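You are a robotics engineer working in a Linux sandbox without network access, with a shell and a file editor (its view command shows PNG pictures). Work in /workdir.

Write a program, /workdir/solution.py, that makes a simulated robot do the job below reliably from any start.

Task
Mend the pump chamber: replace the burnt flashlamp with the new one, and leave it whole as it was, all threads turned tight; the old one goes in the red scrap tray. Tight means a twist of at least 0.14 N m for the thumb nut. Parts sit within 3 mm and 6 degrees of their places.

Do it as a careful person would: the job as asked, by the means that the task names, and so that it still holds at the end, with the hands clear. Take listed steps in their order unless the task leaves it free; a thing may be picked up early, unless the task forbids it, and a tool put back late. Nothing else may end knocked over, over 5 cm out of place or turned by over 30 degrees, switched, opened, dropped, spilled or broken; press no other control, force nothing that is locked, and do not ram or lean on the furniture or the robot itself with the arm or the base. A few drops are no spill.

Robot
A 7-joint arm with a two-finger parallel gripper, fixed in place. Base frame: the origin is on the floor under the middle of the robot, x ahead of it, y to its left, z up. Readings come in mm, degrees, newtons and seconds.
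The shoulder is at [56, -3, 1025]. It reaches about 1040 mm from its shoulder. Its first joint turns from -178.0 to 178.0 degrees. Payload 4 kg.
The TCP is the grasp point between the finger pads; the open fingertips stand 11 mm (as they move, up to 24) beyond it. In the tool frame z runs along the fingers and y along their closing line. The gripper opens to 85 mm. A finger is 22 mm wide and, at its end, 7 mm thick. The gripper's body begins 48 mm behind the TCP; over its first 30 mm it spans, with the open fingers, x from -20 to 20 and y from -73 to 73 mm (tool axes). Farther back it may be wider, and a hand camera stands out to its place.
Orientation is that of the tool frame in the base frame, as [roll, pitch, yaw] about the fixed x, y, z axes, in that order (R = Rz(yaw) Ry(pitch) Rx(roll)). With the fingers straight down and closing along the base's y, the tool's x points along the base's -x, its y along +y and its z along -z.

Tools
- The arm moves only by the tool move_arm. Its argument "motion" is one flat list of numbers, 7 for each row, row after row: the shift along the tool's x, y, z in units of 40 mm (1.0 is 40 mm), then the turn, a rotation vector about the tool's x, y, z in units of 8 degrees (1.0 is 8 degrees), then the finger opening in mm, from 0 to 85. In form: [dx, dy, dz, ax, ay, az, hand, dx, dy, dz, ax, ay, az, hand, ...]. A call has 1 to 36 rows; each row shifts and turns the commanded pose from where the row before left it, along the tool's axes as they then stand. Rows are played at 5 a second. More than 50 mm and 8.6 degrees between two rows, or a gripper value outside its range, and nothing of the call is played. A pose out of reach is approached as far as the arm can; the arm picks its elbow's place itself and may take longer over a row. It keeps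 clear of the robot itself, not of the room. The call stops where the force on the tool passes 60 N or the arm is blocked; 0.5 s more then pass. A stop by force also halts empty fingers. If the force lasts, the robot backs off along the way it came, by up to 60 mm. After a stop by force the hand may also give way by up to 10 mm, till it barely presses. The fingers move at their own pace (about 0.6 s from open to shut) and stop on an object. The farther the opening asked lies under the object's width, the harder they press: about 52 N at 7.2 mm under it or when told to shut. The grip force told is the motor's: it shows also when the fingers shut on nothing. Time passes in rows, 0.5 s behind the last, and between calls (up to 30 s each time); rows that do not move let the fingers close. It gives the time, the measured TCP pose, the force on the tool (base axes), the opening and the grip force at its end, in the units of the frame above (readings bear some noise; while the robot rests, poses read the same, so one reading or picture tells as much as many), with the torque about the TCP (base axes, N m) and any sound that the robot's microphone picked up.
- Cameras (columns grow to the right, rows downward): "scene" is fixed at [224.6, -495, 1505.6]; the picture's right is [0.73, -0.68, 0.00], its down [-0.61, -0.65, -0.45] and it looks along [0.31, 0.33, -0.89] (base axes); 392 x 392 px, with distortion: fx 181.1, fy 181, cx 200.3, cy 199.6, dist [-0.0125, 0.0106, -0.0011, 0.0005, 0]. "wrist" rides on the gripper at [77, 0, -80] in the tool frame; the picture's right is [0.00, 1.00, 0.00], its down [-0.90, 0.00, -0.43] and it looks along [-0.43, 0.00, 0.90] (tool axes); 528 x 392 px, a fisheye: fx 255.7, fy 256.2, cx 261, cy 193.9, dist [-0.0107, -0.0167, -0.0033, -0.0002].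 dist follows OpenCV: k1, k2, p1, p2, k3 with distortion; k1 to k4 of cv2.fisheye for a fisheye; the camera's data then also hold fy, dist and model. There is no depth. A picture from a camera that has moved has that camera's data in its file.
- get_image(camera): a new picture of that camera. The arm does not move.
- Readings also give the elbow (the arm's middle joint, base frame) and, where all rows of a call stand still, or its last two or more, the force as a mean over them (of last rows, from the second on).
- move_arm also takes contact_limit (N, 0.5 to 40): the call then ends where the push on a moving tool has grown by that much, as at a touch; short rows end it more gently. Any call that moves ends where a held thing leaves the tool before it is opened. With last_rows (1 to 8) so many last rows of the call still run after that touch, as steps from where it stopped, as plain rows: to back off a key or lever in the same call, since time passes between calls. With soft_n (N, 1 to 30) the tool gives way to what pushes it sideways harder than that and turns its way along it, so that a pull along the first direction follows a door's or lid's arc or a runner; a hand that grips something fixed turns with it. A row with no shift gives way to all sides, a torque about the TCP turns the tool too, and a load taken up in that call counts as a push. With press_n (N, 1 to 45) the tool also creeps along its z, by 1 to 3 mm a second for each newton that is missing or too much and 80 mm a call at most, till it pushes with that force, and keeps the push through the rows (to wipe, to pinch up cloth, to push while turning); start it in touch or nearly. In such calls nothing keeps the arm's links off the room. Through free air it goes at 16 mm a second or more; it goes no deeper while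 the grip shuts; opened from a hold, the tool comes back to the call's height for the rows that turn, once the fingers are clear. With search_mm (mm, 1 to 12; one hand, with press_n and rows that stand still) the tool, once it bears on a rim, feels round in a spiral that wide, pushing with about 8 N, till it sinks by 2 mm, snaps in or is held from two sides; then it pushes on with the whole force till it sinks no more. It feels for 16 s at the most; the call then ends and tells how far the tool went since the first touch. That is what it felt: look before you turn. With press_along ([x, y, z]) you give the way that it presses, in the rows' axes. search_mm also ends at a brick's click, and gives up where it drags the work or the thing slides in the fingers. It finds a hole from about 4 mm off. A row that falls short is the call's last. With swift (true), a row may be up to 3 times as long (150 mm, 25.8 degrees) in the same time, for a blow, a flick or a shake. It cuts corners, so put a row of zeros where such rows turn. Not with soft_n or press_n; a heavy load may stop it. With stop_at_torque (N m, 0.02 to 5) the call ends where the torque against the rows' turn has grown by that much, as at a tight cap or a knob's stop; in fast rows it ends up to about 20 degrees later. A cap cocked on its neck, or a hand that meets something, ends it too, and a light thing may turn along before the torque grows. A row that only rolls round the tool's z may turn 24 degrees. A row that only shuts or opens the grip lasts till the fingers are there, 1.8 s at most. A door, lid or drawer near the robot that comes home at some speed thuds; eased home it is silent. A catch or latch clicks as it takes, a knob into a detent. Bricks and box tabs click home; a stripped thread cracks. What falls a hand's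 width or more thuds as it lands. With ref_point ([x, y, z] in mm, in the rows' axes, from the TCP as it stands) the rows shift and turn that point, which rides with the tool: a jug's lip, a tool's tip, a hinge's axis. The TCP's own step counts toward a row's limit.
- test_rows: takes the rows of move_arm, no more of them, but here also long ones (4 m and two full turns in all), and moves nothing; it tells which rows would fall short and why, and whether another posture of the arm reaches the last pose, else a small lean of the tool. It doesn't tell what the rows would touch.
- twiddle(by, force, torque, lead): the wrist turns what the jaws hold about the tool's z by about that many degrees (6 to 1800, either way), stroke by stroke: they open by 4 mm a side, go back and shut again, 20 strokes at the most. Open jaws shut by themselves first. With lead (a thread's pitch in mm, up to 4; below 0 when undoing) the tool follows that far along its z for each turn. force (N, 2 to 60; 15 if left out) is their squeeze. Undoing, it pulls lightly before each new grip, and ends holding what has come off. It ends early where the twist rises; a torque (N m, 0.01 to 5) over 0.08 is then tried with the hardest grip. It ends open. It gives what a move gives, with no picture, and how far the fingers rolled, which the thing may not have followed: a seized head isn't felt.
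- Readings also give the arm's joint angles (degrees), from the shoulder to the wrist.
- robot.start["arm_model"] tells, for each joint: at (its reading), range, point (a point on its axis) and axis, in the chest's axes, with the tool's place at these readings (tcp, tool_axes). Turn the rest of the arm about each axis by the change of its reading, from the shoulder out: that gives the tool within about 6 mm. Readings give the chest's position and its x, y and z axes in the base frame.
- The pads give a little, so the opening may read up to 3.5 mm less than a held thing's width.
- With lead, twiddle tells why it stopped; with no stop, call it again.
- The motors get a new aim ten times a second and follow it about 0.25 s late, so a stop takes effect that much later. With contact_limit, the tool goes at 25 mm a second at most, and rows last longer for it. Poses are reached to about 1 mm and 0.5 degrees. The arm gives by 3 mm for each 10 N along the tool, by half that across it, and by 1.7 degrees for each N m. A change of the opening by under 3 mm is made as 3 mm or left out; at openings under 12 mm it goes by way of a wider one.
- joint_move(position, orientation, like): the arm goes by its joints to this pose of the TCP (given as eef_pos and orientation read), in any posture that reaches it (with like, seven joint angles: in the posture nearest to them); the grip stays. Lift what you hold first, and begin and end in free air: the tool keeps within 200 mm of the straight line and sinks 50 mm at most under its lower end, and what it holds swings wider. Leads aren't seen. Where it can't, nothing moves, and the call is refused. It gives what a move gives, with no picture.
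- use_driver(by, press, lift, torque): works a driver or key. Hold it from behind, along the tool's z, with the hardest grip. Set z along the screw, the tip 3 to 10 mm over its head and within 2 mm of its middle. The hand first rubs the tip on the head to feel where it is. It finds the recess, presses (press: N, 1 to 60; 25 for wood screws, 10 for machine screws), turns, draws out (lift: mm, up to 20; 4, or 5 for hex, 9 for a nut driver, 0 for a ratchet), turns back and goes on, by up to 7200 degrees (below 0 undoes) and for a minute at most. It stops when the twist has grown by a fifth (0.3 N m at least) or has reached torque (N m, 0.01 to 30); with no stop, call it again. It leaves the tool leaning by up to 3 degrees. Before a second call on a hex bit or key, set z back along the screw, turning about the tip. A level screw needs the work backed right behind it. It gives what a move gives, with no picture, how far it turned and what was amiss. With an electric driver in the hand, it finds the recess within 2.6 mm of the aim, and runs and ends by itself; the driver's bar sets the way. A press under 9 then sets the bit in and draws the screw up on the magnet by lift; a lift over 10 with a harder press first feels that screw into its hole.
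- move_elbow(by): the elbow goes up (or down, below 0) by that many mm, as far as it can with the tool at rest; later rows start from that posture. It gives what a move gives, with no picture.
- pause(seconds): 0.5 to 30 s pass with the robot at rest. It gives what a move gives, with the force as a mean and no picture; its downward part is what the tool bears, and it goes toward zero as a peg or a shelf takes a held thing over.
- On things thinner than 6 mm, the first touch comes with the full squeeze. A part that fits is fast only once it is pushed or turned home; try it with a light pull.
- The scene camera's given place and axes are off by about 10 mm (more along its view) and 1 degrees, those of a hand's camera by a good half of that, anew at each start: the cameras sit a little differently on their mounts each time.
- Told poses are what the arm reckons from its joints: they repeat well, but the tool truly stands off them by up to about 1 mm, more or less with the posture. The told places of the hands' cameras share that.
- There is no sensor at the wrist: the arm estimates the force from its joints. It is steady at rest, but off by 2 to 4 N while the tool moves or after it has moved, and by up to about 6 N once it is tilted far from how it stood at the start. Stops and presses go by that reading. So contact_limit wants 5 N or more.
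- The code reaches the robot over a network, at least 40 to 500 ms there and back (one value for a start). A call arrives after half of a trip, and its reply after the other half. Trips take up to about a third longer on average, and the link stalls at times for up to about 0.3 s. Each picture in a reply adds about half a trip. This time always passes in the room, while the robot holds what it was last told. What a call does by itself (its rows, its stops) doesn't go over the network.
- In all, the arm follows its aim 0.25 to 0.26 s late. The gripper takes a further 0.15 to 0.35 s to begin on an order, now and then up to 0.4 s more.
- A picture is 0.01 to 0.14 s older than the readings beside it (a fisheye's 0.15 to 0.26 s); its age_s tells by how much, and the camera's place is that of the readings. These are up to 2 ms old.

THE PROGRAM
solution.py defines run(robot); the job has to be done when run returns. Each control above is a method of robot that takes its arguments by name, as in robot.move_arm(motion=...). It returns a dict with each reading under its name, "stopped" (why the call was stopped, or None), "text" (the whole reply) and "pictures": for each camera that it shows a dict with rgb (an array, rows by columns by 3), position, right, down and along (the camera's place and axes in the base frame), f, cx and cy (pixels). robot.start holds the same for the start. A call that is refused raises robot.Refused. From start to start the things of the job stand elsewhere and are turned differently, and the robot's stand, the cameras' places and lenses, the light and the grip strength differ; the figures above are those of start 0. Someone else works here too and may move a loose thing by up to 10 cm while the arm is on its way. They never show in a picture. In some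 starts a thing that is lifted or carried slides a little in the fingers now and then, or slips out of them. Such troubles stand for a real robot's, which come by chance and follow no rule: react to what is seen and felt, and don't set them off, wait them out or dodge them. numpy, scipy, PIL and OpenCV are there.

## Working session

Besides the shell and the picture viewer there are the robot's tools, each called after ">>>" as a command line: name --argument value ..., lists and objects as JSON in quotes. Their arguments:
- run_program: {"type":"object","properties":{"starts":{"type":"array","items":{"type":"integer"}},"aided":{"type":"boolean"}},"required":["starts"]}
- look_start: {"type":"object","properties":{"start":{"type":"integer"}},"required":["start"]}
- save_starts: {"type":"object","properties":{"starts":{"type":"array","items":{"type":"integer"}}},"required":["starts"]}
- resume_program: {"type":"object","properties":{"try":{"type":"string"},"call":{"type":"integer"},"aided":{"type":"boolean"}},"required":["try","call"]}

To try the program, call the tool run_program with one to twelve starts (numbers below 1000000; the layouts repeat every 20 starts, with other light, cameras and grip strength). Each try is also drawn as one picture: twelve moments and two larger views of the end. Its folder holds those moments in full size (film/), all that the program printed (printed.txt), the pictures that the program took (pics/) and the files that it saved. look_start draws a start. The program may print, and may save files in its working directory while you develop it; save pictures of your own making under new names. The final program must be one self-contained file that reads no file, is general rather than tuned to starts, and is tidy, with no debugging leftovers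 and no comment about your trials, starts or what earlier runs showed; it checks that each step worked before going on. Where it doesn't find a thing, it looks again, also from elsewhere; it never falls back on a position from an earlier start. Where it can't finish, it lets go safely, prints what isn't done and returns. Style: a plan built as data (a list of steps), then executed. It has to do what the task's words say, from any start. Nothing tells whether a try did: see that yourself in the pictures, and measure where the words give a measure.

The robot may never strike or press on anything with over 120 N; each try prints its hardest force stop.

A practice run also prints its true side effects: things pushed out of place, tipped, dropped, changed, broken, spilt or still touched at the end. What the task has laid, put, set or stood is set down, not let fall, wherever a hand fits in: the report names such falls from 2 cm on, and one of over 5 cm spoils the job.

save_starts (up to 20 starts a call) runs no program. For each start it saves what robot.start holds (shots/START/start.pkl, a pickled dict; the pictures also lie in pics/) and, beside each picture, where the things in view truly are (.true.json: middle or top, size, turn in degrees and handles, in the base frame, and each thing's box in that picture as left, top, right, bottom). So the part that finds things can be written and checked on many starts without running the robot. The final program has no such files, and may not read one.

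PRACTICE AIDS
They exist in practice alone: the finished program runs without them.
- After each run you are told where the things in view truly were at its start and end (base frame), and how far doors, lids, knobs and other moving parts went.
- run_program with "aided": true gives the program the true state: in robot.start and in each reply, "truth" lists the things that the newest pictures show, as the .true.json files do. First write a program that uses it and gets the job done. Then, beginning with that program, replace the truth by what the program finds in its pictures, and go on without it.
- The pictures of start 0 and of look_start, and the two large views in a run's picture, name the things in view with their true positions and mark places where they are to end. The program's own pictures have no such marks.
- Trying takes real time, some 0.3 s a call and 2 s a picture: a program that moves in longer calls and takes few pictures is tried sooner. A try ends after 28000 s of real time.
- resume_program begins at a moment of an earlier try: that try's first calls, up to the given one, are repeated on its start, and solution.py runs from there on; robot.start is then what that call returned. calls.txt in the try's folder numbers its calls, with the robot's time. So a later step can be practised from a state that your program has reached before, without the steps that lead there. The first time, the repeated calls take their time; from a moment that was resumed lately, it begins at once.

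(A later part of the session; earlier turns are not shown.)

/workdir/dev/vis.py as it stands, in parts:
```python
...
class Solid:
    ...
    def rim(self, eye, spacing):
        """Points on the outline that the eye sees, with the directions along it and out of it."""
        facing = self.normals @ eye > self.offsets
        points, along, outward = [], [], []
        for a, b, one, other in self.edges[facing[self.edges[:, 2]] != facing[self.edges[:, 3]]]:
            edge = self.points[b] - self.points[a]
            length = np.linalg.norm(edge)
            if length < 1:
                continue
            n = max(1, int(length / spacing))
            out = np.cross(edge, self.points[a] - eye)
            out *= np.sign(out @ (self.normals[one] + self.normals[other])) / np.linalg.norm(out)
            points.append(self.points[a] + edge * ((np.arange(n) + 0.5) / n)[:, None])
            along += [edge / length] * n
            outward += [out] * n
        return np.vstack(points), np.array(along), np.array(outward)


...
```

```bash
cd /workdir && cat dev/a1.py && cat dev/data.py && cat dev/t4.py
```

```text
import numpy as np, cv2, pickle
from scipy.spatial.transform import Rotation as Rot
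LOG = open('log.txt', 'w')
def log(*a): print(*a, file=LOG, flush=True)
def rz(a): return Rot.from_euler('z', a, degrees=True).as_matrix()
def down(roll, tilt=(0, 0, 0)): return rz(roll) @ np.diag([-1.0, 1.0, -1.0]) @ Rot.from_rotvec(tilt, degrees=True).as_matrix()
class Fail(Exception): pass
class Arm:
    def __init__(s, robot):
        s.r = robot; s.last = robot.start; s.hand = 85.0; s.n = 0; s.known = {}; s.held = None
    @property
    def p(s): return np.array(s.last['eef_pos'], float)
    @property
    def R(s): return Rot.from_euler('xyz', s.last['orientation'], degrees=True).as_matrix()
    @property
    def roll(s):
        p, R = s.p, s.R
        psi = np.degrees(np.arctan2(-R[0, 1], R[1, 1])); az = np.degrees(np.arctan2(p[1], p[0] - 60))
        return psi + 360 * np.round((s.last['joint angles'][6] + 180 + az - psi) / 360)
    def take(s, rep, tag=''):
        s.last = rep
        extra = [l[:200] for l in rep['text'].split('\n') if not l.startswith(('clock','eef_pos','orientation','contact_force','torque:','grip_width','grasp_force','joint angles','elbow','chest','joints allow','mean force','stopped'))]
        log(tag, rep['clock'], rep['eef_pos'], rep['orientation'], 'F', rep['contact_force'], 'T', rep['torque'], 'w', rep['grip_width'], rep['grasp_force'], (rep['stopped'] or '')[:120], extra or '')
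        return rep
    def rows(s, p, a1, T1, step, turn=8.0):
        p0, R0, a0 = s.p, s.R, s.roll
        T0 = Rot.from_matrix(down(a0).T @ R0).as_rotvec(degrees=True); T1 = np.array(T1, float)
        n = int(max(1, np.ceil(np.linalg.norm(p - p0) / step), np.ceil(np.hypot(a1 - a0, np.linalg.norm(T1 - T0)) / turn)))
        out = []; Ri = R0
        for i in range(1, n + 1):
            Rn = down(a0 + (a1 - a0) * i / n, T0 + (T1 - T0) * i / n)
            out.append(list(Ri.T @ (p - p0) / n / 40) + list(np.degrees(Rot.from_matrix(Ri.T @ Rn).as_rotvec()) / 8) + [s.hand]); Ri = Rn
        return out
    def play(s, rows, tag='', **kw):
        for i in range(0, len(rows), 36):
            rep = s.take(s.r.move_arm(motion=[float(v) for r in rows[i:i+36] for v in r], **kw), tag)
            if rep['stopped']: break
        return rep
    def go(s, p, roll=None, tilt=(0, 0, 0), hand=None, step=40.0, still=1, tag='go', **kw):
        if hand is not None: s.hand = hand
        return s.play(s.rows(np.array(p, float), s.roll if roll is None else roll, tilt, step) + [[0]*6+[s.hand]]*still, tag, **kw)
    def shift(s, d, step=40.0, still=1, tag='shift', **kw):
        n = int(max(1, np.ceil(np.linalg.norm(d) / step)))
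        return s.play([list(s.R.T @ np.array(d, float) / n / 40) + [0, 0, 0, s.hand]] * n + [[0]*6+[s.hand]]*still, tag, **kw)
    def grip(s, hand):
        s.hand = hand
        return s.play([[0]*6+[hand]], 'grip')
    def snap(s, name):
        rep = dict(s.r.get_image(camera='wrist')); rep['arm'] = {k: v for k, v in s.last.items() if k != 'pictures'}
        s.n += 1
        pickle.dump(rep, open('%03d_%s.pkl' % (s.n, name), 'wb'))
        log('  pic %03d_%s' % (s.n, name))
        for t in rep['truth']:
            c = t.get('centre', t.get('top')); st = (t['name'], tuple(c), t.get('yaw'), t.get('tilt'))
            if st not in s.known:
                s.known[st] = 1; log('       ', st, 'rel', (np.array(c) - s.p).round(1))
        s.truth = rep['truth']
        return rep
    def find(s, name, near=None):
        ts = [t for t in s.truth if name in t['name']]
        if not ts: return None
        c = [np.array(t.get('centre', t.get('top')), float) for t in ts]
        i = 0 if near is None else int(np.argmin([np.linalg.norm(x[:2] - near[:2]) for x in c]))
        return c[i], ts[i]['yaw'] % 180, ts[i].get('tilt', 0)

def block(xy, yaw, hl, hw, lo, hi): return (np.array(xy, float)[..., :2], rz(yaw)[:2, :2].T, np.array([hl, hw]), lo, hi)
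def gap(a, b):
    if a[3] >= b[4] or b[3] >= a[4]: return np.inf
    ax = np.vstack([a[1], b[1]])
    return (np.abs((a[0] - b[0]) @ ax.T) - np.abs(ax @ a[1].T) @ a[2] - np.abs(ax @ b[1].T) @ b[2]).max(-1)
PARTS = {'nut': (22, 22, 21, 27, 36, 10), 'cover': (216, 57, 48, 42, 72, 45), 'hood': (96, 40, 40, 43, 52, 30), 'clip': (18, 32, 28, 35, 44, 20), 'lamp': (154, 12, 12, 26, 28, 6)}
def hand_blocks(kind, xy, yaw, foot=900):
    g, op = PARTS[kind][3:5]; z = foot + g
    return [block(xy, yaw, 12, op / 2 + 13, z - 24, 2000), block(xy, yaw, 20, op / 2 + 33, z + 14, 2000), block(xy, yaw, 24, 75, z + 42, 2000),
            block(np.array(xy)[..., :2] + rz(yaw)[:2, 0] * -65, yaw, 40, 28, z + 55, 2000)]
def body(kind, xy, yaw=90): return block(xy, yaw, PARTS[kind][0] / 2, PARTS[kind][1] / 2, 900, 901 + PARTS[kind][2])
def park(kind, c, solids, keep):
    L, W, H = PARTS[kind][:3]
    X, Y = [v.ravel() for v in np.meshgrid(np.arange(-185 + W / 2, 45, 2.0), np.arange(-480, 120 - L / 2, 2.0))]
    xy = np.c_[c[0] + X, c[1] + Y]; g = np.full(len(X), 99.0)
    for b in solids:
        for m in hand_blocks(kind, xy, 90): g = np.minimum(g, gap(m, b))
    for b in solids + keep: g = np.minimum(g, gap(body(kind, xy), b) - 4)
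    cost = np.hypot(X, Y * 0.6) + 1.0 * np.maximum(0, -150 - X) + 1.0 * np.maximum(0, Y + L / 2 - 80)
    if kind == 'cover': cost = np.hypot(X + 156, (Y - 0) * 0.3)
    cost = cost + 5 * np.maximum(0, 10 - g) + 1e4 * (g < 2)
    i = np.argmin(cost); log('park', kind, X[i], Y[i], round(g[i], 1))
    return xy[i]
def plan_spots(c, tray, rest, lamp):
    fixed = [block([c[0] + 6, c[1]], 90, 145, 42, 900, 927), block(tray[0], tray[1], 100, 45, 900, 923), block(rest[0], rest[1], 86, 26, 900, 933), block([c[0] + 110, c[1] - 180], 90, 10, 10, 900, 1006)]
    fixed += [block([c[0], c[1] + y], 90, 12, 12, 900, 998) for y in (-99, 99)]
    shut = [block(c, 90, 108, 29, 900, 976)]; opened = [block(c, 90, 80, 21, 900, 970)]
    keep = hand_blocks('lamp', tray[0], tray[1], 904) + hand_blocks('lamp', lamp[0], lamp[1], 920)
    sp = {}
    sp['cover'] = park('cover', c, fixed + opened, keep)
    on = [body('cover', sp['cover'])]
    for n in ('nutB', 'nutA'):
        sp[n] = park('nut', c, fixed + shut + on[1:], keep + on[:1] + hand_blocks('cover', sp['cover'], 90)); on.append(body('nut', sp[n]))
    for n in ('hood', 'clipA', 'clipB'):
        sp[n] = park(n.rstrip('AB'), c, fixed + opened + on, keep); on.append(body(n.rstrip('AB'), sp[n]))
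    return sp

def run(robot):
    try: job(robot)
    except Fail as e: log('FAIL', e); print('FAIL', e)
def job(robot):
    a = Arm(robot)
    a.take(robot.joint_move(position=[470, -40, 1185], orientation=list(Rot.from_matrix(down(180, (0, 25, 0))).as_euler('xyz', degrees=True)), like=[0, 0, 0, 70, 0, 80, 0]), 'jm')
    a.snap('s0'); c = a.find('chamber cover')[0]
    a.go([c[0] - 170, c[1] - 190, 1150], 180, (0, 25, 0)); a.snap('s1')
    tray, rest, lamp = a.find('scrap tray'), a.find('lamp rest'), a.find('new flashlamp')
    spots = plan_spots(c, tray, rest, lamp)
    for i, (d, roll, tilt) in enumerate([((-70, 0, 80), 180, (0, 35, 0)), ((0, 20, 90), 180, (-25, 10, 0)), ((0, -20, 90), 180, (25, 10, 0)), ((0, -30, 100), 270, (0, 0, 0)), ((-40, 0, 100), 180, (0, 0, 0)), ((0, 30, 100), 90, (0, 0, 0))]):
        a.go(c + d, roll, tilt); a.snap('c%d' % i)
    TR = {'nut': 'thumb nut', 'cover': 'chamber cover', 'hood': 'hood', 'clip': 'clip', 'old': 'burnt flashlamp', 'new': 'new flashlamp'}
    seats = {'nutA': (99, 974), 'nutB': (-99, 974), 'cover': (0, 926), 'hood': (0, 926), 'clipA': (65, 940), 'clipB': (-65, 940), 'old': (0, 944), 'new': (0, 944)}
    HIGH = 1048
    def kind_of(name): return 'lamp' if name in ('old', 'new') else name.rstrip('AB')
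    def over(p, roll, z, hand=None, tilt=(0, 0, 0), high=HIGH):
        if a.p[2] < high - 2 and np.linalg.norm(a.p[:2] - p[:2]) > 15: a.shift([0, 0, high - a.p[2]], still=0)
        a.go([p[0], p[1], max(z, high) if np.linalg.norm(a.p[:2] - p[:2]) > 15 else z], roll, tilt, hand=hand)
        if abs(a.p[2] - z) > 3: a.go([p[0], p[1], z], roll, tilt)
    def pick(name, p, roll, foot):
        kind = kind_of(name); L, W, H, g, op, cl = PARTS[kind]; key = TR[name.rstrip('AB')]
        for k in range(3):
            over(p, roll, min(foot + g + 65, 1055), hand=85); a.snap(name + '_look')
            f = a.find(key, p)
            if f is None: raise Fail('not seen ' + name)
            moved = np.linalg.norm(f[0][:2] - p[:2]); p = f[0]
            if f[2] > 5: raise Fail('tilted ' + name)
            if kind != 'nut': roll = f[1]
            if moved < 8: break
            log('MOVED', name, moved)
        foot = p[2] - H / 2
        a.go([p[0], p[1], foot + H + 35], roll, hand=op); a.snap(name + '_near')
        r = a.go([p[0], p[1], foot + g], roll, step=10, contact_limit=10, tag='down')
        if r['stopped']: raise Fail('touch at pick ' + name)
        a.snap(name + '_open')
        if kind == 'nut' and foot > 950:
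            for i in range(5):
                r = a.take(robot.twiddle(by=-1800, force=30, lead=-1.0), 'tw')
                if r['stopped']: break
            a.hand = cl
        else: a.grip(cl)
        a.snap(name + '_grip')
        a.shift([0, 0, 30], step=5, tag='lift'); a.snap(name + '_lift')
        if a.last['grip_width'] < W - 4: raise Fail('lost ' + name)
    def put(name, p, roll, foot, entry, tilt=(0, 0, 0), seat=False):
        kind = kind_of(name); L, W, H, g, op, cl = PARTS[kind]; key = TR[name.rstrip('AB')]
        over(p, roll, entry + g + 20, tilt=tilt); a.snap(name + '_hover')
        if a.last['grip_width'] < W - 4: raise Fail('lost ' + name)
        f = a.find(key, a.p); d = f[0] - a.p
        if kind != 'nut': roll = roll + (a.roll - f[1] + 90) % 180 - 90
        q = np.array([p[0] - d[0], p[1] - d[1], foot + H / 2 - d[2]])
        if np.linalg.norm(d - [0, 0, H / 2 - g]) > 2.5 or f[2] > 2 + abs(tilt[0]): log('SLID', name, d, f)
        a.go(q + [0, 0, entry - foot + 5], roll, tilt, step=10); a.snap(name + '_entry')
        r = a.go(q - [0, 0, 8], roll, tilt, step=2, contact_limit=8 if kind == 'cover' else 6, tag='in'); a.snap(name + '_in')
        log('  height error', name, a.p[2] - q[2])
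        if seat and a.p[2] - q[2] > 3: raise Fail('early touch ' + name)
        if seat and kind == 'clip':
            for n in (15, 25, 35):
                r = a.play([[0]*6+[a.hand]] * 8, 'press%d' % n, press_n=n)
                if 'snap' in r['text']: break
            else: log('NO SNAP')
        if seat and kind == 'nut':
            for i in range(6):
                r = a.take(robot.twiddle(by=1800, force=30, lead=1.0, torque=0.25), 'tw')
                if r['stopped']: break
            a.hand = op
        else: a.grip(op)
        a.snap(name + '_free')
        a.shift([0, 0, 35], step=10); over(p, roll, min(foot + g + 65, 1055), hand=85, tilt=tilt); a.snap(name + '_done')
    def seat(name): return np.array([c[0], c[1] + seats[name][0], seats[name][1]])
    for name in ('nutB', 'nutA', 'cover', 'hood', 'clipA', 'clipB'):
        log('=== off', name)
        pick(name, seat(name), 90, seats[name][1]); put(name, spots[name], 90, 901, 901)
    log('=== old')
    a.go([c[0] - 170, c[1] - 190, 1150], 180, (0, 25, 0), hand=85); a.snap('s2'); tray, lamp = a.find('scrap tray'), a.find('new flashlamp')
    pick('old', seat('old'), 90, 944)
    for k in range(2):
        lean = 0
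        for lean in range(0, 40, 5):
            w = np.array([tray[0][0], tray[0][1], 1020]) - 310 * down(tray[1], (lean, 0, 0))[:, 2]
            w2 = np.array([tray[0][0], tray[0][1], 1020]) - 310 * down(tray[1], (-lean, 0, 0))[:, 2]
            if min(np.linalg.norm(w - [60, 0, 1025]), np.linalg.norm(w2 - [60, 0, 1025])) < 722: break
        tilt = (lean if np.linalg.norm(w - [60, 0, 1025]) < np.linalg.norm(w2 - [60, 0, 1025]) else -lean, 0, 0)
        log('lean', tilt)
        over(tray[0], tray[1], 1000, tilt=tilt, high=1020); a.snap('tray'); t2 = a.find('scrap tray')
        if np.linalg.norm(t2[0] - tray[0]) < 3: break
        log('MOVED tray'); tray = t2
    put('old', tray[0], tray[1], 904, 910, tilt)
    log('=== new')
    pick('new', lamp[0], lamp[1], 920); put('new', seat('new'), 90, 944, 962, seat=True)
    for name, entry in (('clipB', 960), ('clipA', 960), ('hood', 968), ('cover', 997), ('nutA', 997), ('nutB', 997)):
        log('=== on', name)
        pick(name, spots[name][:2], 90, 901); put(name, seat(name), 90, 980 if 'nut' in name else seats[name][1], entry, seat=True)
    r = robot.test_rows(motion=[0, 0, 0, 0, 0, 0, 85, 0, -10, 0, 0, 0, 0, 85]); log(r)
    a.go([c[0] - 170, c[1] - 190, 1150], 180, (0, 25, 0), hand=85); a.snap('s3')
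    log('DONE')
import pickle,glob,os,numpy as np,cv2
from vis import *
def load(f, mount=None):
    r=pickle.load(open(f,'rb')); tool=Pose(r['arm']['eef_pos'],Rotation.from_euler('xyz',r['arm']['orientation'],degrees=True).as_matrix())
    sh=Shot(r['pictures']['wrist'], np.zeros(6) if mount is None else mount, tool, r['arm']['grip_width'])
    sh.truth=r.get('truth',[]); sh.arm=r['arm']; sh.name=f
    sh.tool=Pose(r['arm']['eef_pos'],Rotation.from_euler('xyz',r['arm']['orientation'],degrees=True).as_matrix())
    return sh
def one(d,pat): return sorted(glob.glob(f'{d}/*{pat}.pkl'))
def truth(sh,name,near=None):
    ts=[t for t in sh.truth if name in t['name'] and 'centre' in t]
    if not ts: return None
    t=ts[0] if near is None else min(ts,key=lambda t:np.linalg.norm(np.array(t['centre'])-near))
    P=Pose(t['centre'],yawed(t['yaw']%180)); P.t=t['tilt']; return P
def crop(sh,box,k=4):
    l,t,r,b=box; m=np.clip(sh.rgb[t:b,l:r,::-1],0,255).astype(np.uint8)
    return cv2.resize(m,None,fx=k,fy=k,interpolation=cv2.INTER_CUBIC)
def tile(ims,cols,out='/workdir/m.png'):
    h=max(m.shape[0] for m in ims); w=max(m.shape[1] for m in ims); rows=-(-len(ims)//cols)
    W=np.zeros((h*rows,w*cols,3),np.uint8)
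    for i,m in enumerate(ims): W[i//cols*h:i//cols*h+m.shape[0], i%cols*w:i%cols*w+m.shape[1]]=m
    cv2.imwrite(out,W)

def draw(sh,solids,pose,box=None,k=3,reach=1.5,pad=15,size=None):
    m=match_edges(sh,solids,pose,reach)
    if not m: return np.zeros((10,10,3),np.uint8)
    pts,q,n,w=m; px=sh.project(pose.place(pts))
    if box is None:
        lo=np.maximum(px.min(0)-pad,0).astype(int); hi=np.minimum(px.max(0)+pad,[528,392]).astype(int); box=(lo[0],lo[1],hi[0],hi[1])
    if size: k=size/max(box[2]-box[0],box[3]-box[1])
    im=crop(sh,box,k); r=((px-q)*n).sum(1)
    for a,wi,ri in zip(px,w,r):
        c=(0,255,0) if wi>0.2 and abs(ri)<1.2 else (255,0,255)
        cv2.circle(im,tuple(((a-box[:2]+0.5)*k-0.5).round().astype(int)),1,c,-1)
    cv2.putText(im,sh.name.split('start')[-1][:-4],(2,12),0,0.42,(0,255,255),1)
    return im
def resid_report(items,solids_list,keyfn):
    """items: (shot,pose,solids). mean outward residual in mm by key"""
    from collections import defaultdict
    acc=defaultdict(list)
    for sh,pose,solids in items:
        m=match_edges(sh,solids,pose,3)
        if not m: continue
        pts,q,n,w=m; W=pose.place(pts); px=sh.project(W); mm=np.linalg.norm(W-sh.camera.p,axis=1)/255
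        r=((q-px)*n).sum(1)*mm
        for p,ri,wi in zip(pts,r,w): acc[keyfn(p)].append((ri,wi))
    for k in sorted(acc,key=str):
        a=np.array(acc[k]); g=a[a[:,1]>0.3,0]
        if len(g): print('  ',k,len(a),'found %.2f'%(len(g)/len(a)),'med %.2f'%np.median(g),'iqr %.2f'%np.subtract(*np.percentile(g,[75,25])))
from data import *
import sys
M=pickle.load(open('cal.pkl','rb'))
FLIP=np.diag([-1.,1,-1])
K={'nut':(NUT,'nut',10.5),'cover':(COVER,'cover',24),'hood':(HOOD,'hood',20),'clip':(CLIP,'clip',14),'new':(NEW_LAMP,'new flash',6),'old':(OLD_LAMP,'burnt',6)}
def step(A,B):
    D=A.inverse()@B; return np.r_[D.p,Rotation.from_matrix(D.R).as_rotvec(degrees=True)]
ims=[]
for kind,(mod,tn,hh) in K.items():
    rows={}; ys={}
    for s in range(40,52):
        mount,P=M[s]; d=f'../runs/011_start{s}'
        for f in one(d,f'_{kind}*_grip'):
            sh=load(f,mount); T=truth(sh,tn,sh.tool.p); n=int(os.path.basename(f)[:3])
            if np.linalg.norm(T.p-sh.tool.p)>30 or (kind=='nut' and n<30): continue
            z=T.p[2] if kind!='nut' else (910.5 if T.p[2]<910.5 else 911.5)
            G=Pose([sh.tool.p[0],sh.tool.p[1],z+P.p[2]-950],yawed(sh.tool.yaw+180))
            Q,q=fit([sh],mod,G,[3,1,0.2,0,0,0 if kind=='nut' else 0.1],(6,3,2,1.5)); H=sh.tool.inverse()@Q
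            rows.setdefault('grip',[]).append(np.r_[step(G,Q),q]); ys.setdefault(s,[]).append(round(H.p[1],2))
            rows.setdefault('vs truth',[]).append(np.r_[T.local(Q.p-P.p+P.p.round(-1)),0,0,0,0])
            for k,st in ((1,'lift'),(2,'hover'),(3,'entry')):
                g=glob.glob(f'{d}/{n+k:03d}_{kind}*_{st}.pkl')
                if not g: continue
                s2=load(g[0],mount); G2=s2.tool@H
                Q2,q2=fit([s2],mod,G2,[1,0.2,3,0,3,0],(10,5,2,1.5)); e=step(G2,Q2)
                if np.abs(e).max()>2 or q2<0.45: print('  odd',g[0][-28:],e.round(1),round(q2,2)); ims.append(draw(s2,mod,Q2,size=380))
                else: rows.setdefault(st,[]).append(np.r_[e,q2])
    for st,a in rows.items(): a=np.array(a); print(kind,st,len(a),'mean',a.mean(0).round(2),'sd',a.std(0).round(2),'minq',a[:,6].min().round(2))
    print('  y',[np.mean(v).round(2).item() for v in ys.values()])
if ims: tile(ims[:15],5)
```

```bash
cd /workdir/dev && sed -i 's/if length < 1:/if length < 0.6:/' vis.py && time python t4.py 2>&1 | tail -60
```

```text
nut hover 1 mean [ 0.48  0.03 -1.58  0.    1.88  0.    0.77] sd [0. 0. 0. 0. 0. 0. 0.] minq 0.77
  y [0.01]
cover grip 13 mean [ 0.    0.1  -0.29  0.    0.   -0.02  0.99] sd [0.55 0.31 0.26 0.   0.   0.16 0.04] minq 0.83
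cover vs truth 13 mean [ 0.13  0.08 -0.29  0.    0.    0.    0.  ] sd [0.35 0.31 0.26 0.   0.   0.   0.  ] minq 0.0
cover lift 13 mean [ 0.2   0.02  0.01 -0.   -0.19 -0.    0.98] sd [0.24 0.14 0.3  0.   0.23 0.   0.05] minq 0.8
cover hover 13 mean [ 0.23  0.02  0.32  0.   -0.32 -0.    0.96] sd [0.24 0.13 0.24 0.   0.14 0.   0.04] minq 0.86
cover entry 13 mean [ 0.11  0.04  0.31  0.   -0.31 -0.    0.97] sd [0.16 0.2  0.23 0.   0.15 0.   0.02] minq 0.93
  y [-0.21, -0.06, 0.46, 0.0, -0.1, -0.21, 0.56, 0.59, -0.07, -0.04, 0.11, 0.48]
  odd 1_start45/044_hood_hover.pkl [-0.5  0.4 -3.9  0.   0.1  0. ] 0.87
  odd 1_start45/045_hood_entry.pkl [-0.4  0.2 -3.8  0.   0.1  0. ] 0.87
hood grip 14 mean [-0.51  0.11  0.09  0.    0.   -0.04  0.77] sd [0.48 0.36 0.24 0.   0.   0.08 0.04] minq 0.7
hood vs truth 14 mean [-0.49  0.05  0.09  0.    0.    0.    0.  ] sd [0.21 0.42 0.24 0.   0.   0.   0.  ] minq 0.0
hood lift 14 mean [-0.06  0.08  0.11  0.    0.1  -0.    0.84] sd [0.18 0.21 0.27 0.   0.21 0.   0.03] minq 0.8
hood hover 13 mean [-0.16  0.04  0.29  0.    0.22  0.    0.83] sd [0.19 0.22 0.46 0.   0.21 0.   0.03] minq 0.78
hood entry 13 mean [-0.11  0.01  0.18 -0.    0.23 -0.    0.84] sd [0.24 0.23 0.32 0.   0.21 0.   0.04] minq 0.76
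  y [-0.05, -0.12, 0.67, 0.07, -0.52, -0.16, 0.47, 0.54, -0.18, -0.02, 0.02, 0.81]
  odd _start40/064_clipB_hover.pkl [ 0.  -0.3  0.4 -0.   2.1 -0. ] 0.87
  odd 1_start45/053_clipA_lift.pkl [ 0.1  0.   0.  -0.  -0.2 -0. ] 0.07
clip grip 31 mean [-0.03  0.14 -0.06  0.    0.    0.    0.93] sd [0.65 0.31 0.07 0.   0.   0.   0.04] minq 0.84
clip vs truth 31 mean [ 0.13  0.09 -0.06  0.    0.    0.    0.  ] sd [0.26 0.31 0.07 0.   0.   0.   0.  ] minq 0.0
clip lift 30 mean [ 0.4  -0.03 -0.57 -0.    0.79  0.    0.96] sd [0.29 0.17 0.32 0.   0.31 0.   0.06] minq 0.73
clip hover 29 mean [ 0.31 -0.06 -0.25 -0.    0.83 -0.    0.91] sd [0.31 0.22 0.44 0.   0.48 0.   0.09] minq 0.71
clip entry 30 mean [ 0.25 -0.   -0.21 -0.    0.87  0.    0.91] sd [0.35 0.19 0.43 0.   0.45 0.   0.1 ] minq 0.56
  y [-0.11, 0.02, 0.34, 0.02, -0.27, -0.44, 0.28, 0.72, -0.2, 0.32, 0.1, 0.4]
  odd 011_start40/085_new_lift.pkl [ 1.2  0.1 -2.6  0.  -0.8  0. ] 0.83
  odd 11_start40/086_new_hover.pkl [ 0.9 -0.1 -2.4  0.   0.1 -0. ] 0.58
  odd 11_start41/086_new_hover.pkl [ 1.6  0.4 -2.6 -0.  -2.6  0. ] 0.56
  odd 11_start41/087_new_entry.pkl [ 1.4  0.4 -2.7 -0.  -2.8  0. ] 0.56
  odd 11_start42/086_new_hover.pkl [ 1.8  0.2 -2.6 -0.  -2.1 -0. ] 0.57
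  odd 11_start42/087_new_entry.pkl [ 1.5  0.4 -2.3 -0.  -1.8  0. ] 0.49
  odd 011_start43/085_new_lift.pkl [ 0.8 -0.1 -2.1  0.  -0.3  0. ] 0.79
  odd 11_start43/087_new_entry.pkl [ 1.2 -0.1 -4.8  0.   0.9  0. ] 0.51
  odd 011_start44/085_new_lift.pkl [ 0.5 -0.2 -4.6  0.   1.1 -0. ] 0.77
  odd 11_start44/086_new_hover.pkl [ 0.8  0.2 -6.9  0.   2.  -0. ] 0.6
  odd 11_start44/087_new_entry.pkl [ 0.9  0.  -6.2  0.   0.5  0. ] 0.48
  odd 11_start46/087_new_entry.pkl [-0.4 -0.7  3.  -0.  -0.5  0. ] 0.61
  odd 011_start47/085_new_lift.pkl [ 0.8 -0.2 -2.4  0.  -1.2  0. ] 0.76
  odd 11_start47/086_new_hover.pkl [ 0.4 -0.2 -1.  -0.  -0.5  0. ] 0.42
  odd 11_start47/087_new_entry.pkl [ 0.7 -0.1 -4.9  0.   1.2 -0. ] 0.43
  odd 11_start49/086_new_hover.pkl [ 1.4  0.2 -2.2  0.  -1.5  0. ] 0.49
  odd 11_start49/087_new_entry.pkl [ 1.1  0.  -2.1  0.  -1.3  0. ] 0.49
  odd 011_start51/085_new_lift.pkl [ 0.3 -0.  -4.1  0.   1.7  0. ] 0.97
  odd 11_start51/086_new_hover.pkl [ 0.4  0.1 -5.  -0.   0.7  0. ] 0.59
  odd 11_start51/087_new_entry.pkl [-0.4 -0.  -4.1 -0.   2.8 -0. ] 0.6
new grip 11 mean [-0.35  0.02 -0.03  0.    0.    0.01  0.74] sd [1.02 0.31 0.04 0.   0.   0.05 0.08] minq 0.59
new vs truth 11 mean [-0.36 -0.02 -0.03  0.    0.    0.    0.  ] sd [0.36 0.38 0.04 0.   0.   0.   0.  ] minq 0.0
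new entry 3 mean [ 0.09 -0.04 -0.32  0.   -0.07 -0.    0.5 ] sd [0.95 0.19 1.39 0.   0.88 0.   0.04] minq 0.46
new lift 6 mean [ 0.73 -0.05 -1.32 -0.   -0.95 -0.    0.76] sd [0.44 0.14 0.46 0.   0.32 0.   0.08] minq 0.64
new hover 4 mean [-0.11 -0.47 -0.04 -0.    0.15 -0.    0.59] sd [0.83 0.26 1.14 0.   0.88 0.   0.02] minq 0.56
  y [-0.5, -0.19, 0.17, -0.18, -0.02, 0.16, 0.82, -0.18, 0.15, -0.12, 0.47]
  odd 011_start41/074_old_lift.pkl [-0.7  0.2 -4.  -0.   2.   0. ] 0.65
  odd 011_start42/074_old_lift.pkl [-0.5 -0.1 -5.8 -0.   2.7  0. ] 0.62
  odd 011_start48/074_old_lift.pkl [ 0.1 -0.4 -2.2 -0.   0.2 -0. ] 0.6
  odd 011_start49/074_old_lift.pkl [ 0.7  0.1 -4.4  0.   0.   0. ] 0.67
  odd 011_start50/074_old_lift.pkl [ 0.2  0.4 -3.1  0.   1.9  0. ] 0.68
  odd 011_start51/074_old_lift.pkl [ 1.1 -0.2 -4.7  0.   1.3 -0. ] 0.86
old grip 11 mean [-0.69  0.16 -0.03  0.    0.    0.03  0.6 ] sd [0.71 0.4  0.03 0.   0.   0.09 0.1 ] minq 0.45
old vs truth 11 mean [-0.7   0.07 -0.03  0.    0.    0.    0.  ] sd [0.23 0.43 0.03 0.   0.   0.   0.  ] minq 0.0
old lift 5 mean [ 0.06 -0.11 -0.8  -0.   -0.15  0.    0.72] sd [0.58 0.19 0.81 0.   0.62 0.   0.05] minq 0.65
  y [0.28, -0.28, 0.52, 0.16, -0.67, 0.74, 0.45, -0.12, 0.09, -0.28, 0.7]
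real	0m17.788s
user	0m17.030s
sys	0m0.336s
```

```bash
cd /workdir && ls runs/011_start41 | head -150 | tr '\n' ' '; cat dev/mont.py; ls shots | head -30 | tr '\n' ' '; cat shots/0/pics/*wrist*.true.json 2>/dev/null | head -80
```

```text
001_s0.pkl 002_s1.pkl 003_c0.pkl 004_c1.pkl 005_c2.pkl 006_c3.pkl 007_c4.pkl 008_c5.pkl 009_nutB_look.pkl 010_nutB_near.pkl 011_nutB_open.pkl 012_nutB_grip.pkl 013_nutB_lift.pkl 014_nutB_hover.pkl 015_nutB_entry.pkl 016_nutB_in.pkl 017_nutB_free.pkl 018_nutB_done.pkl 019_nutA_look.pkl 020_nutA_near.pkl 021_nutA_open.pkl 022_nutA_grip.pkl 023_nutA_lift.pkl 024_nutA_hover.pkl 025_nutA_entry.pkl 026_nutA_in.pkl 027_nutA_free.pkl 028_nutA_done.pkl 029_cover_look.pkl 030_cover_near.pkl 031_cover_open.pkl 032_cover_grip.pkl 033_cover_lift.pkl 034_cover_hover.pkl 035_cover_entry.pkl 036_cover_in.pkl 037_cover_free.pkl 038_cover_done.pkl 039_hood_look.pkl 040_hood_near.pkl 041_hood_open.pkl 042_hood_grip.pkl 043_hood_lift.pkl 044_hood_hover.pkl 045_hood_entry.pkl 046_hood_in.pkl 047_hood_free.pkl 048_hood_done.pkl 049_clipA_look.pkl 050_clipA_near.pkl 051_clipA_open.pkl 052_clipA_grip.pkl 053_clipA_lift.pkl 054_clipA_hover.pkl 055_clipA_entry.pkl 056_clipA_in.pkl 057_clipA_free.pkl 058_clipA_done.pkl 059_clipB_look.pkl 060_clipB_near.pkl 061_clipB_open.pkl 062_clipB_grip.pkl 063_clipB_lift.pkl 064_clipB_hover.pkl 065_clipB_entry.pkl 066_clipB_in.pkl 067_clipB_free.pkl 068_clipB_done.pkl 069_s2.pkl 070_old_look.pkl 071_old_near.pkl 072_old_open.pkl 073_old_grip.pkl 074_old_lift.pkl 075_tray.pkl 076_old_hover.pkl 077_old_entry.pkl 078_old_in.pkl 079_old_free.pkl 080_old_done.pkl 081_new_look.pkl 082_new_near.pkl 083_new_open.pkl 084_new_grip.pkl 085_new_lift.pkl 086_new_hover.pkl 087_new_entry.pkl 088_new_in.pkl 089_new_free.pkl 090_new_done.pkl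 091_clipB_look.pkl 092_clipB_near.pkl 093_clipB_open.pkl 094_clipB_grip.pkl 095_clipB_lift.pkl 096_clipB_hover.pkl 097_clipB_entry.pkl 098_clipB_in.pkl calls.txt film film.png log.txt pics printed.txt solution.py import sys, cv2, numpy as np
# usage: mont.py out cols scale files...
out, cols, sc = sys.argv[1], int(sys.argv[2]), float(sys.argv[3])
ims=[]
for f in sys.argv[4:]:
    crop=None
    if '@' in f: f,c=f.split('@'); crop=list(map(int,c.split(',')))
    m=cv2.imread(f) if f.endswith('png') else np.ascontiguousarray(list(__import__('pickle').load(open(f,'rb'))['pictures'].values())[0]['rgb'][:,:,::-1])
    if crop: m=m[crop[1]:crop[3],crop[0]:crop[2]]
    m=cv2.resize(m,None,fx=sc,fy=sc,interpolation=cv2.INTER_CUBIC)
    cv2.putText(m,'/'.join(f.split('/')[-2:])[-30:],(4,14),0,0.45,(0,255,255),1)
    ims.append(m)
h=max(m.shape[0] for m in ims); w=max(m.shape[1] for m in ims)
rows=-(-len(ims)//cols)
W=np.zeros((h*rows,w*cols,3),np.uint8)
for i,m in enumerate(ims): W[i//cols*h:i//cols*h+m.shape[0], i%cols*w:i%cols*w+m.shape[1]]=m
cv2.imwrite(out,W)
0 1 10 11 12 13 14 15 16 17 18 19 2 3 4 5 6 7 8 9 {"time_s": 0.0, "things": [{"name": "new flashlamp", "centre": [416.0, -298.0, 926.0], "size": [154.0, 12.0, 12.0], "yaw": -89.0, "tilt": 0, "foot_top_z": [920.0, 932.0], "box": [192, 241, 297, 251]}, {"name": "chamber cover", "centre": [560.0, -10.0, 950.0], "size": [216.0, 57.0, 48.0], "yaw": -90.0, "tilt": 0, "foot_top_z": [926.0, 974.0], "box": [338, 277, 451, 334]}, {"name": "thumb nut", "centre": [560.0, 89.0, 984.0], "size": [22.0, 22.0, 21.0], "yaw": -90.0, "tilt": 0, "foot_top_z": [974.0, 995.0], "box": [434, 302, 449, 317]}, {"name": "thumb nut", "centre": [560.0, -109.0, 984.0], "size": [22.0, 22.0, 21.0], "yaw": -90.0, "tilt": 0, "foot_top_z": [974.0, 995.0],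 "box": [348, 321, 365, 337]}, {"name": "red scrap tray", "top": [541.0, -300.0, 904.0], "size": [188.0, 78.0], "yaw": -69.0}, {"name": "lamp rest", "centre": [416.0, -298.0, 914.0], "size": [170.0, 50.0, 29.0], "yaw": -89.0, "tilt": 0, "foot_top_z": [900.0, 929.0], "box": [187, 222, 301, 255]}, {"name": "scrap tray", "centre": [541.0, -300.0, 911.0], "size": [200.0, 90.0, 22.0], "yaw": -69.0, "tilt": 0, "foot_top_z": [900.0, 922.0], "box": [184, 261, 308, 323]}]}
```

View /workdir/m.png

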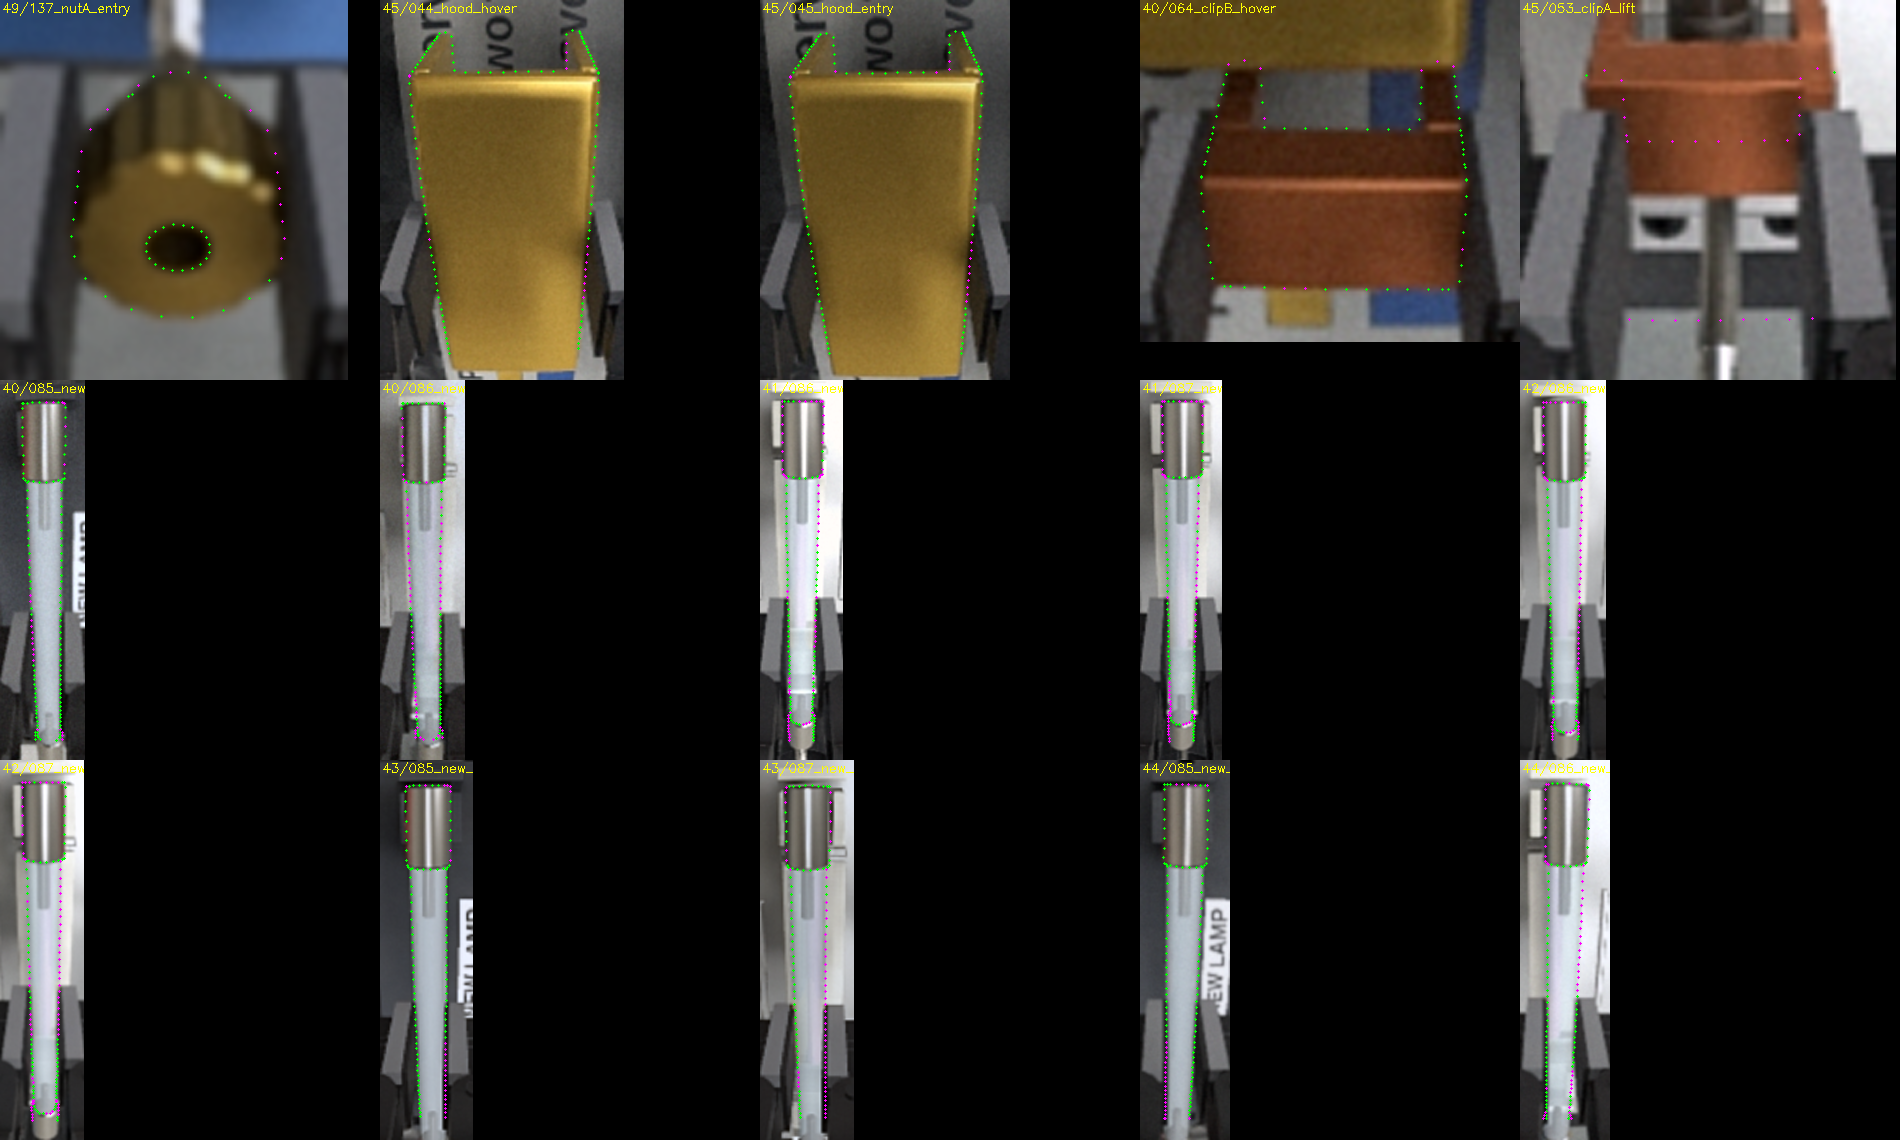

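```bash
cd /workdir && python dev/mont.py m2.png 3 1.0 runs/011_start41/{001_s0,002_s1,069_s2,070_old_look,075_tray,078_old_in,081_new_look,086_new_hover,091_clipB_look}.pkl
```

```text
(no output)
```

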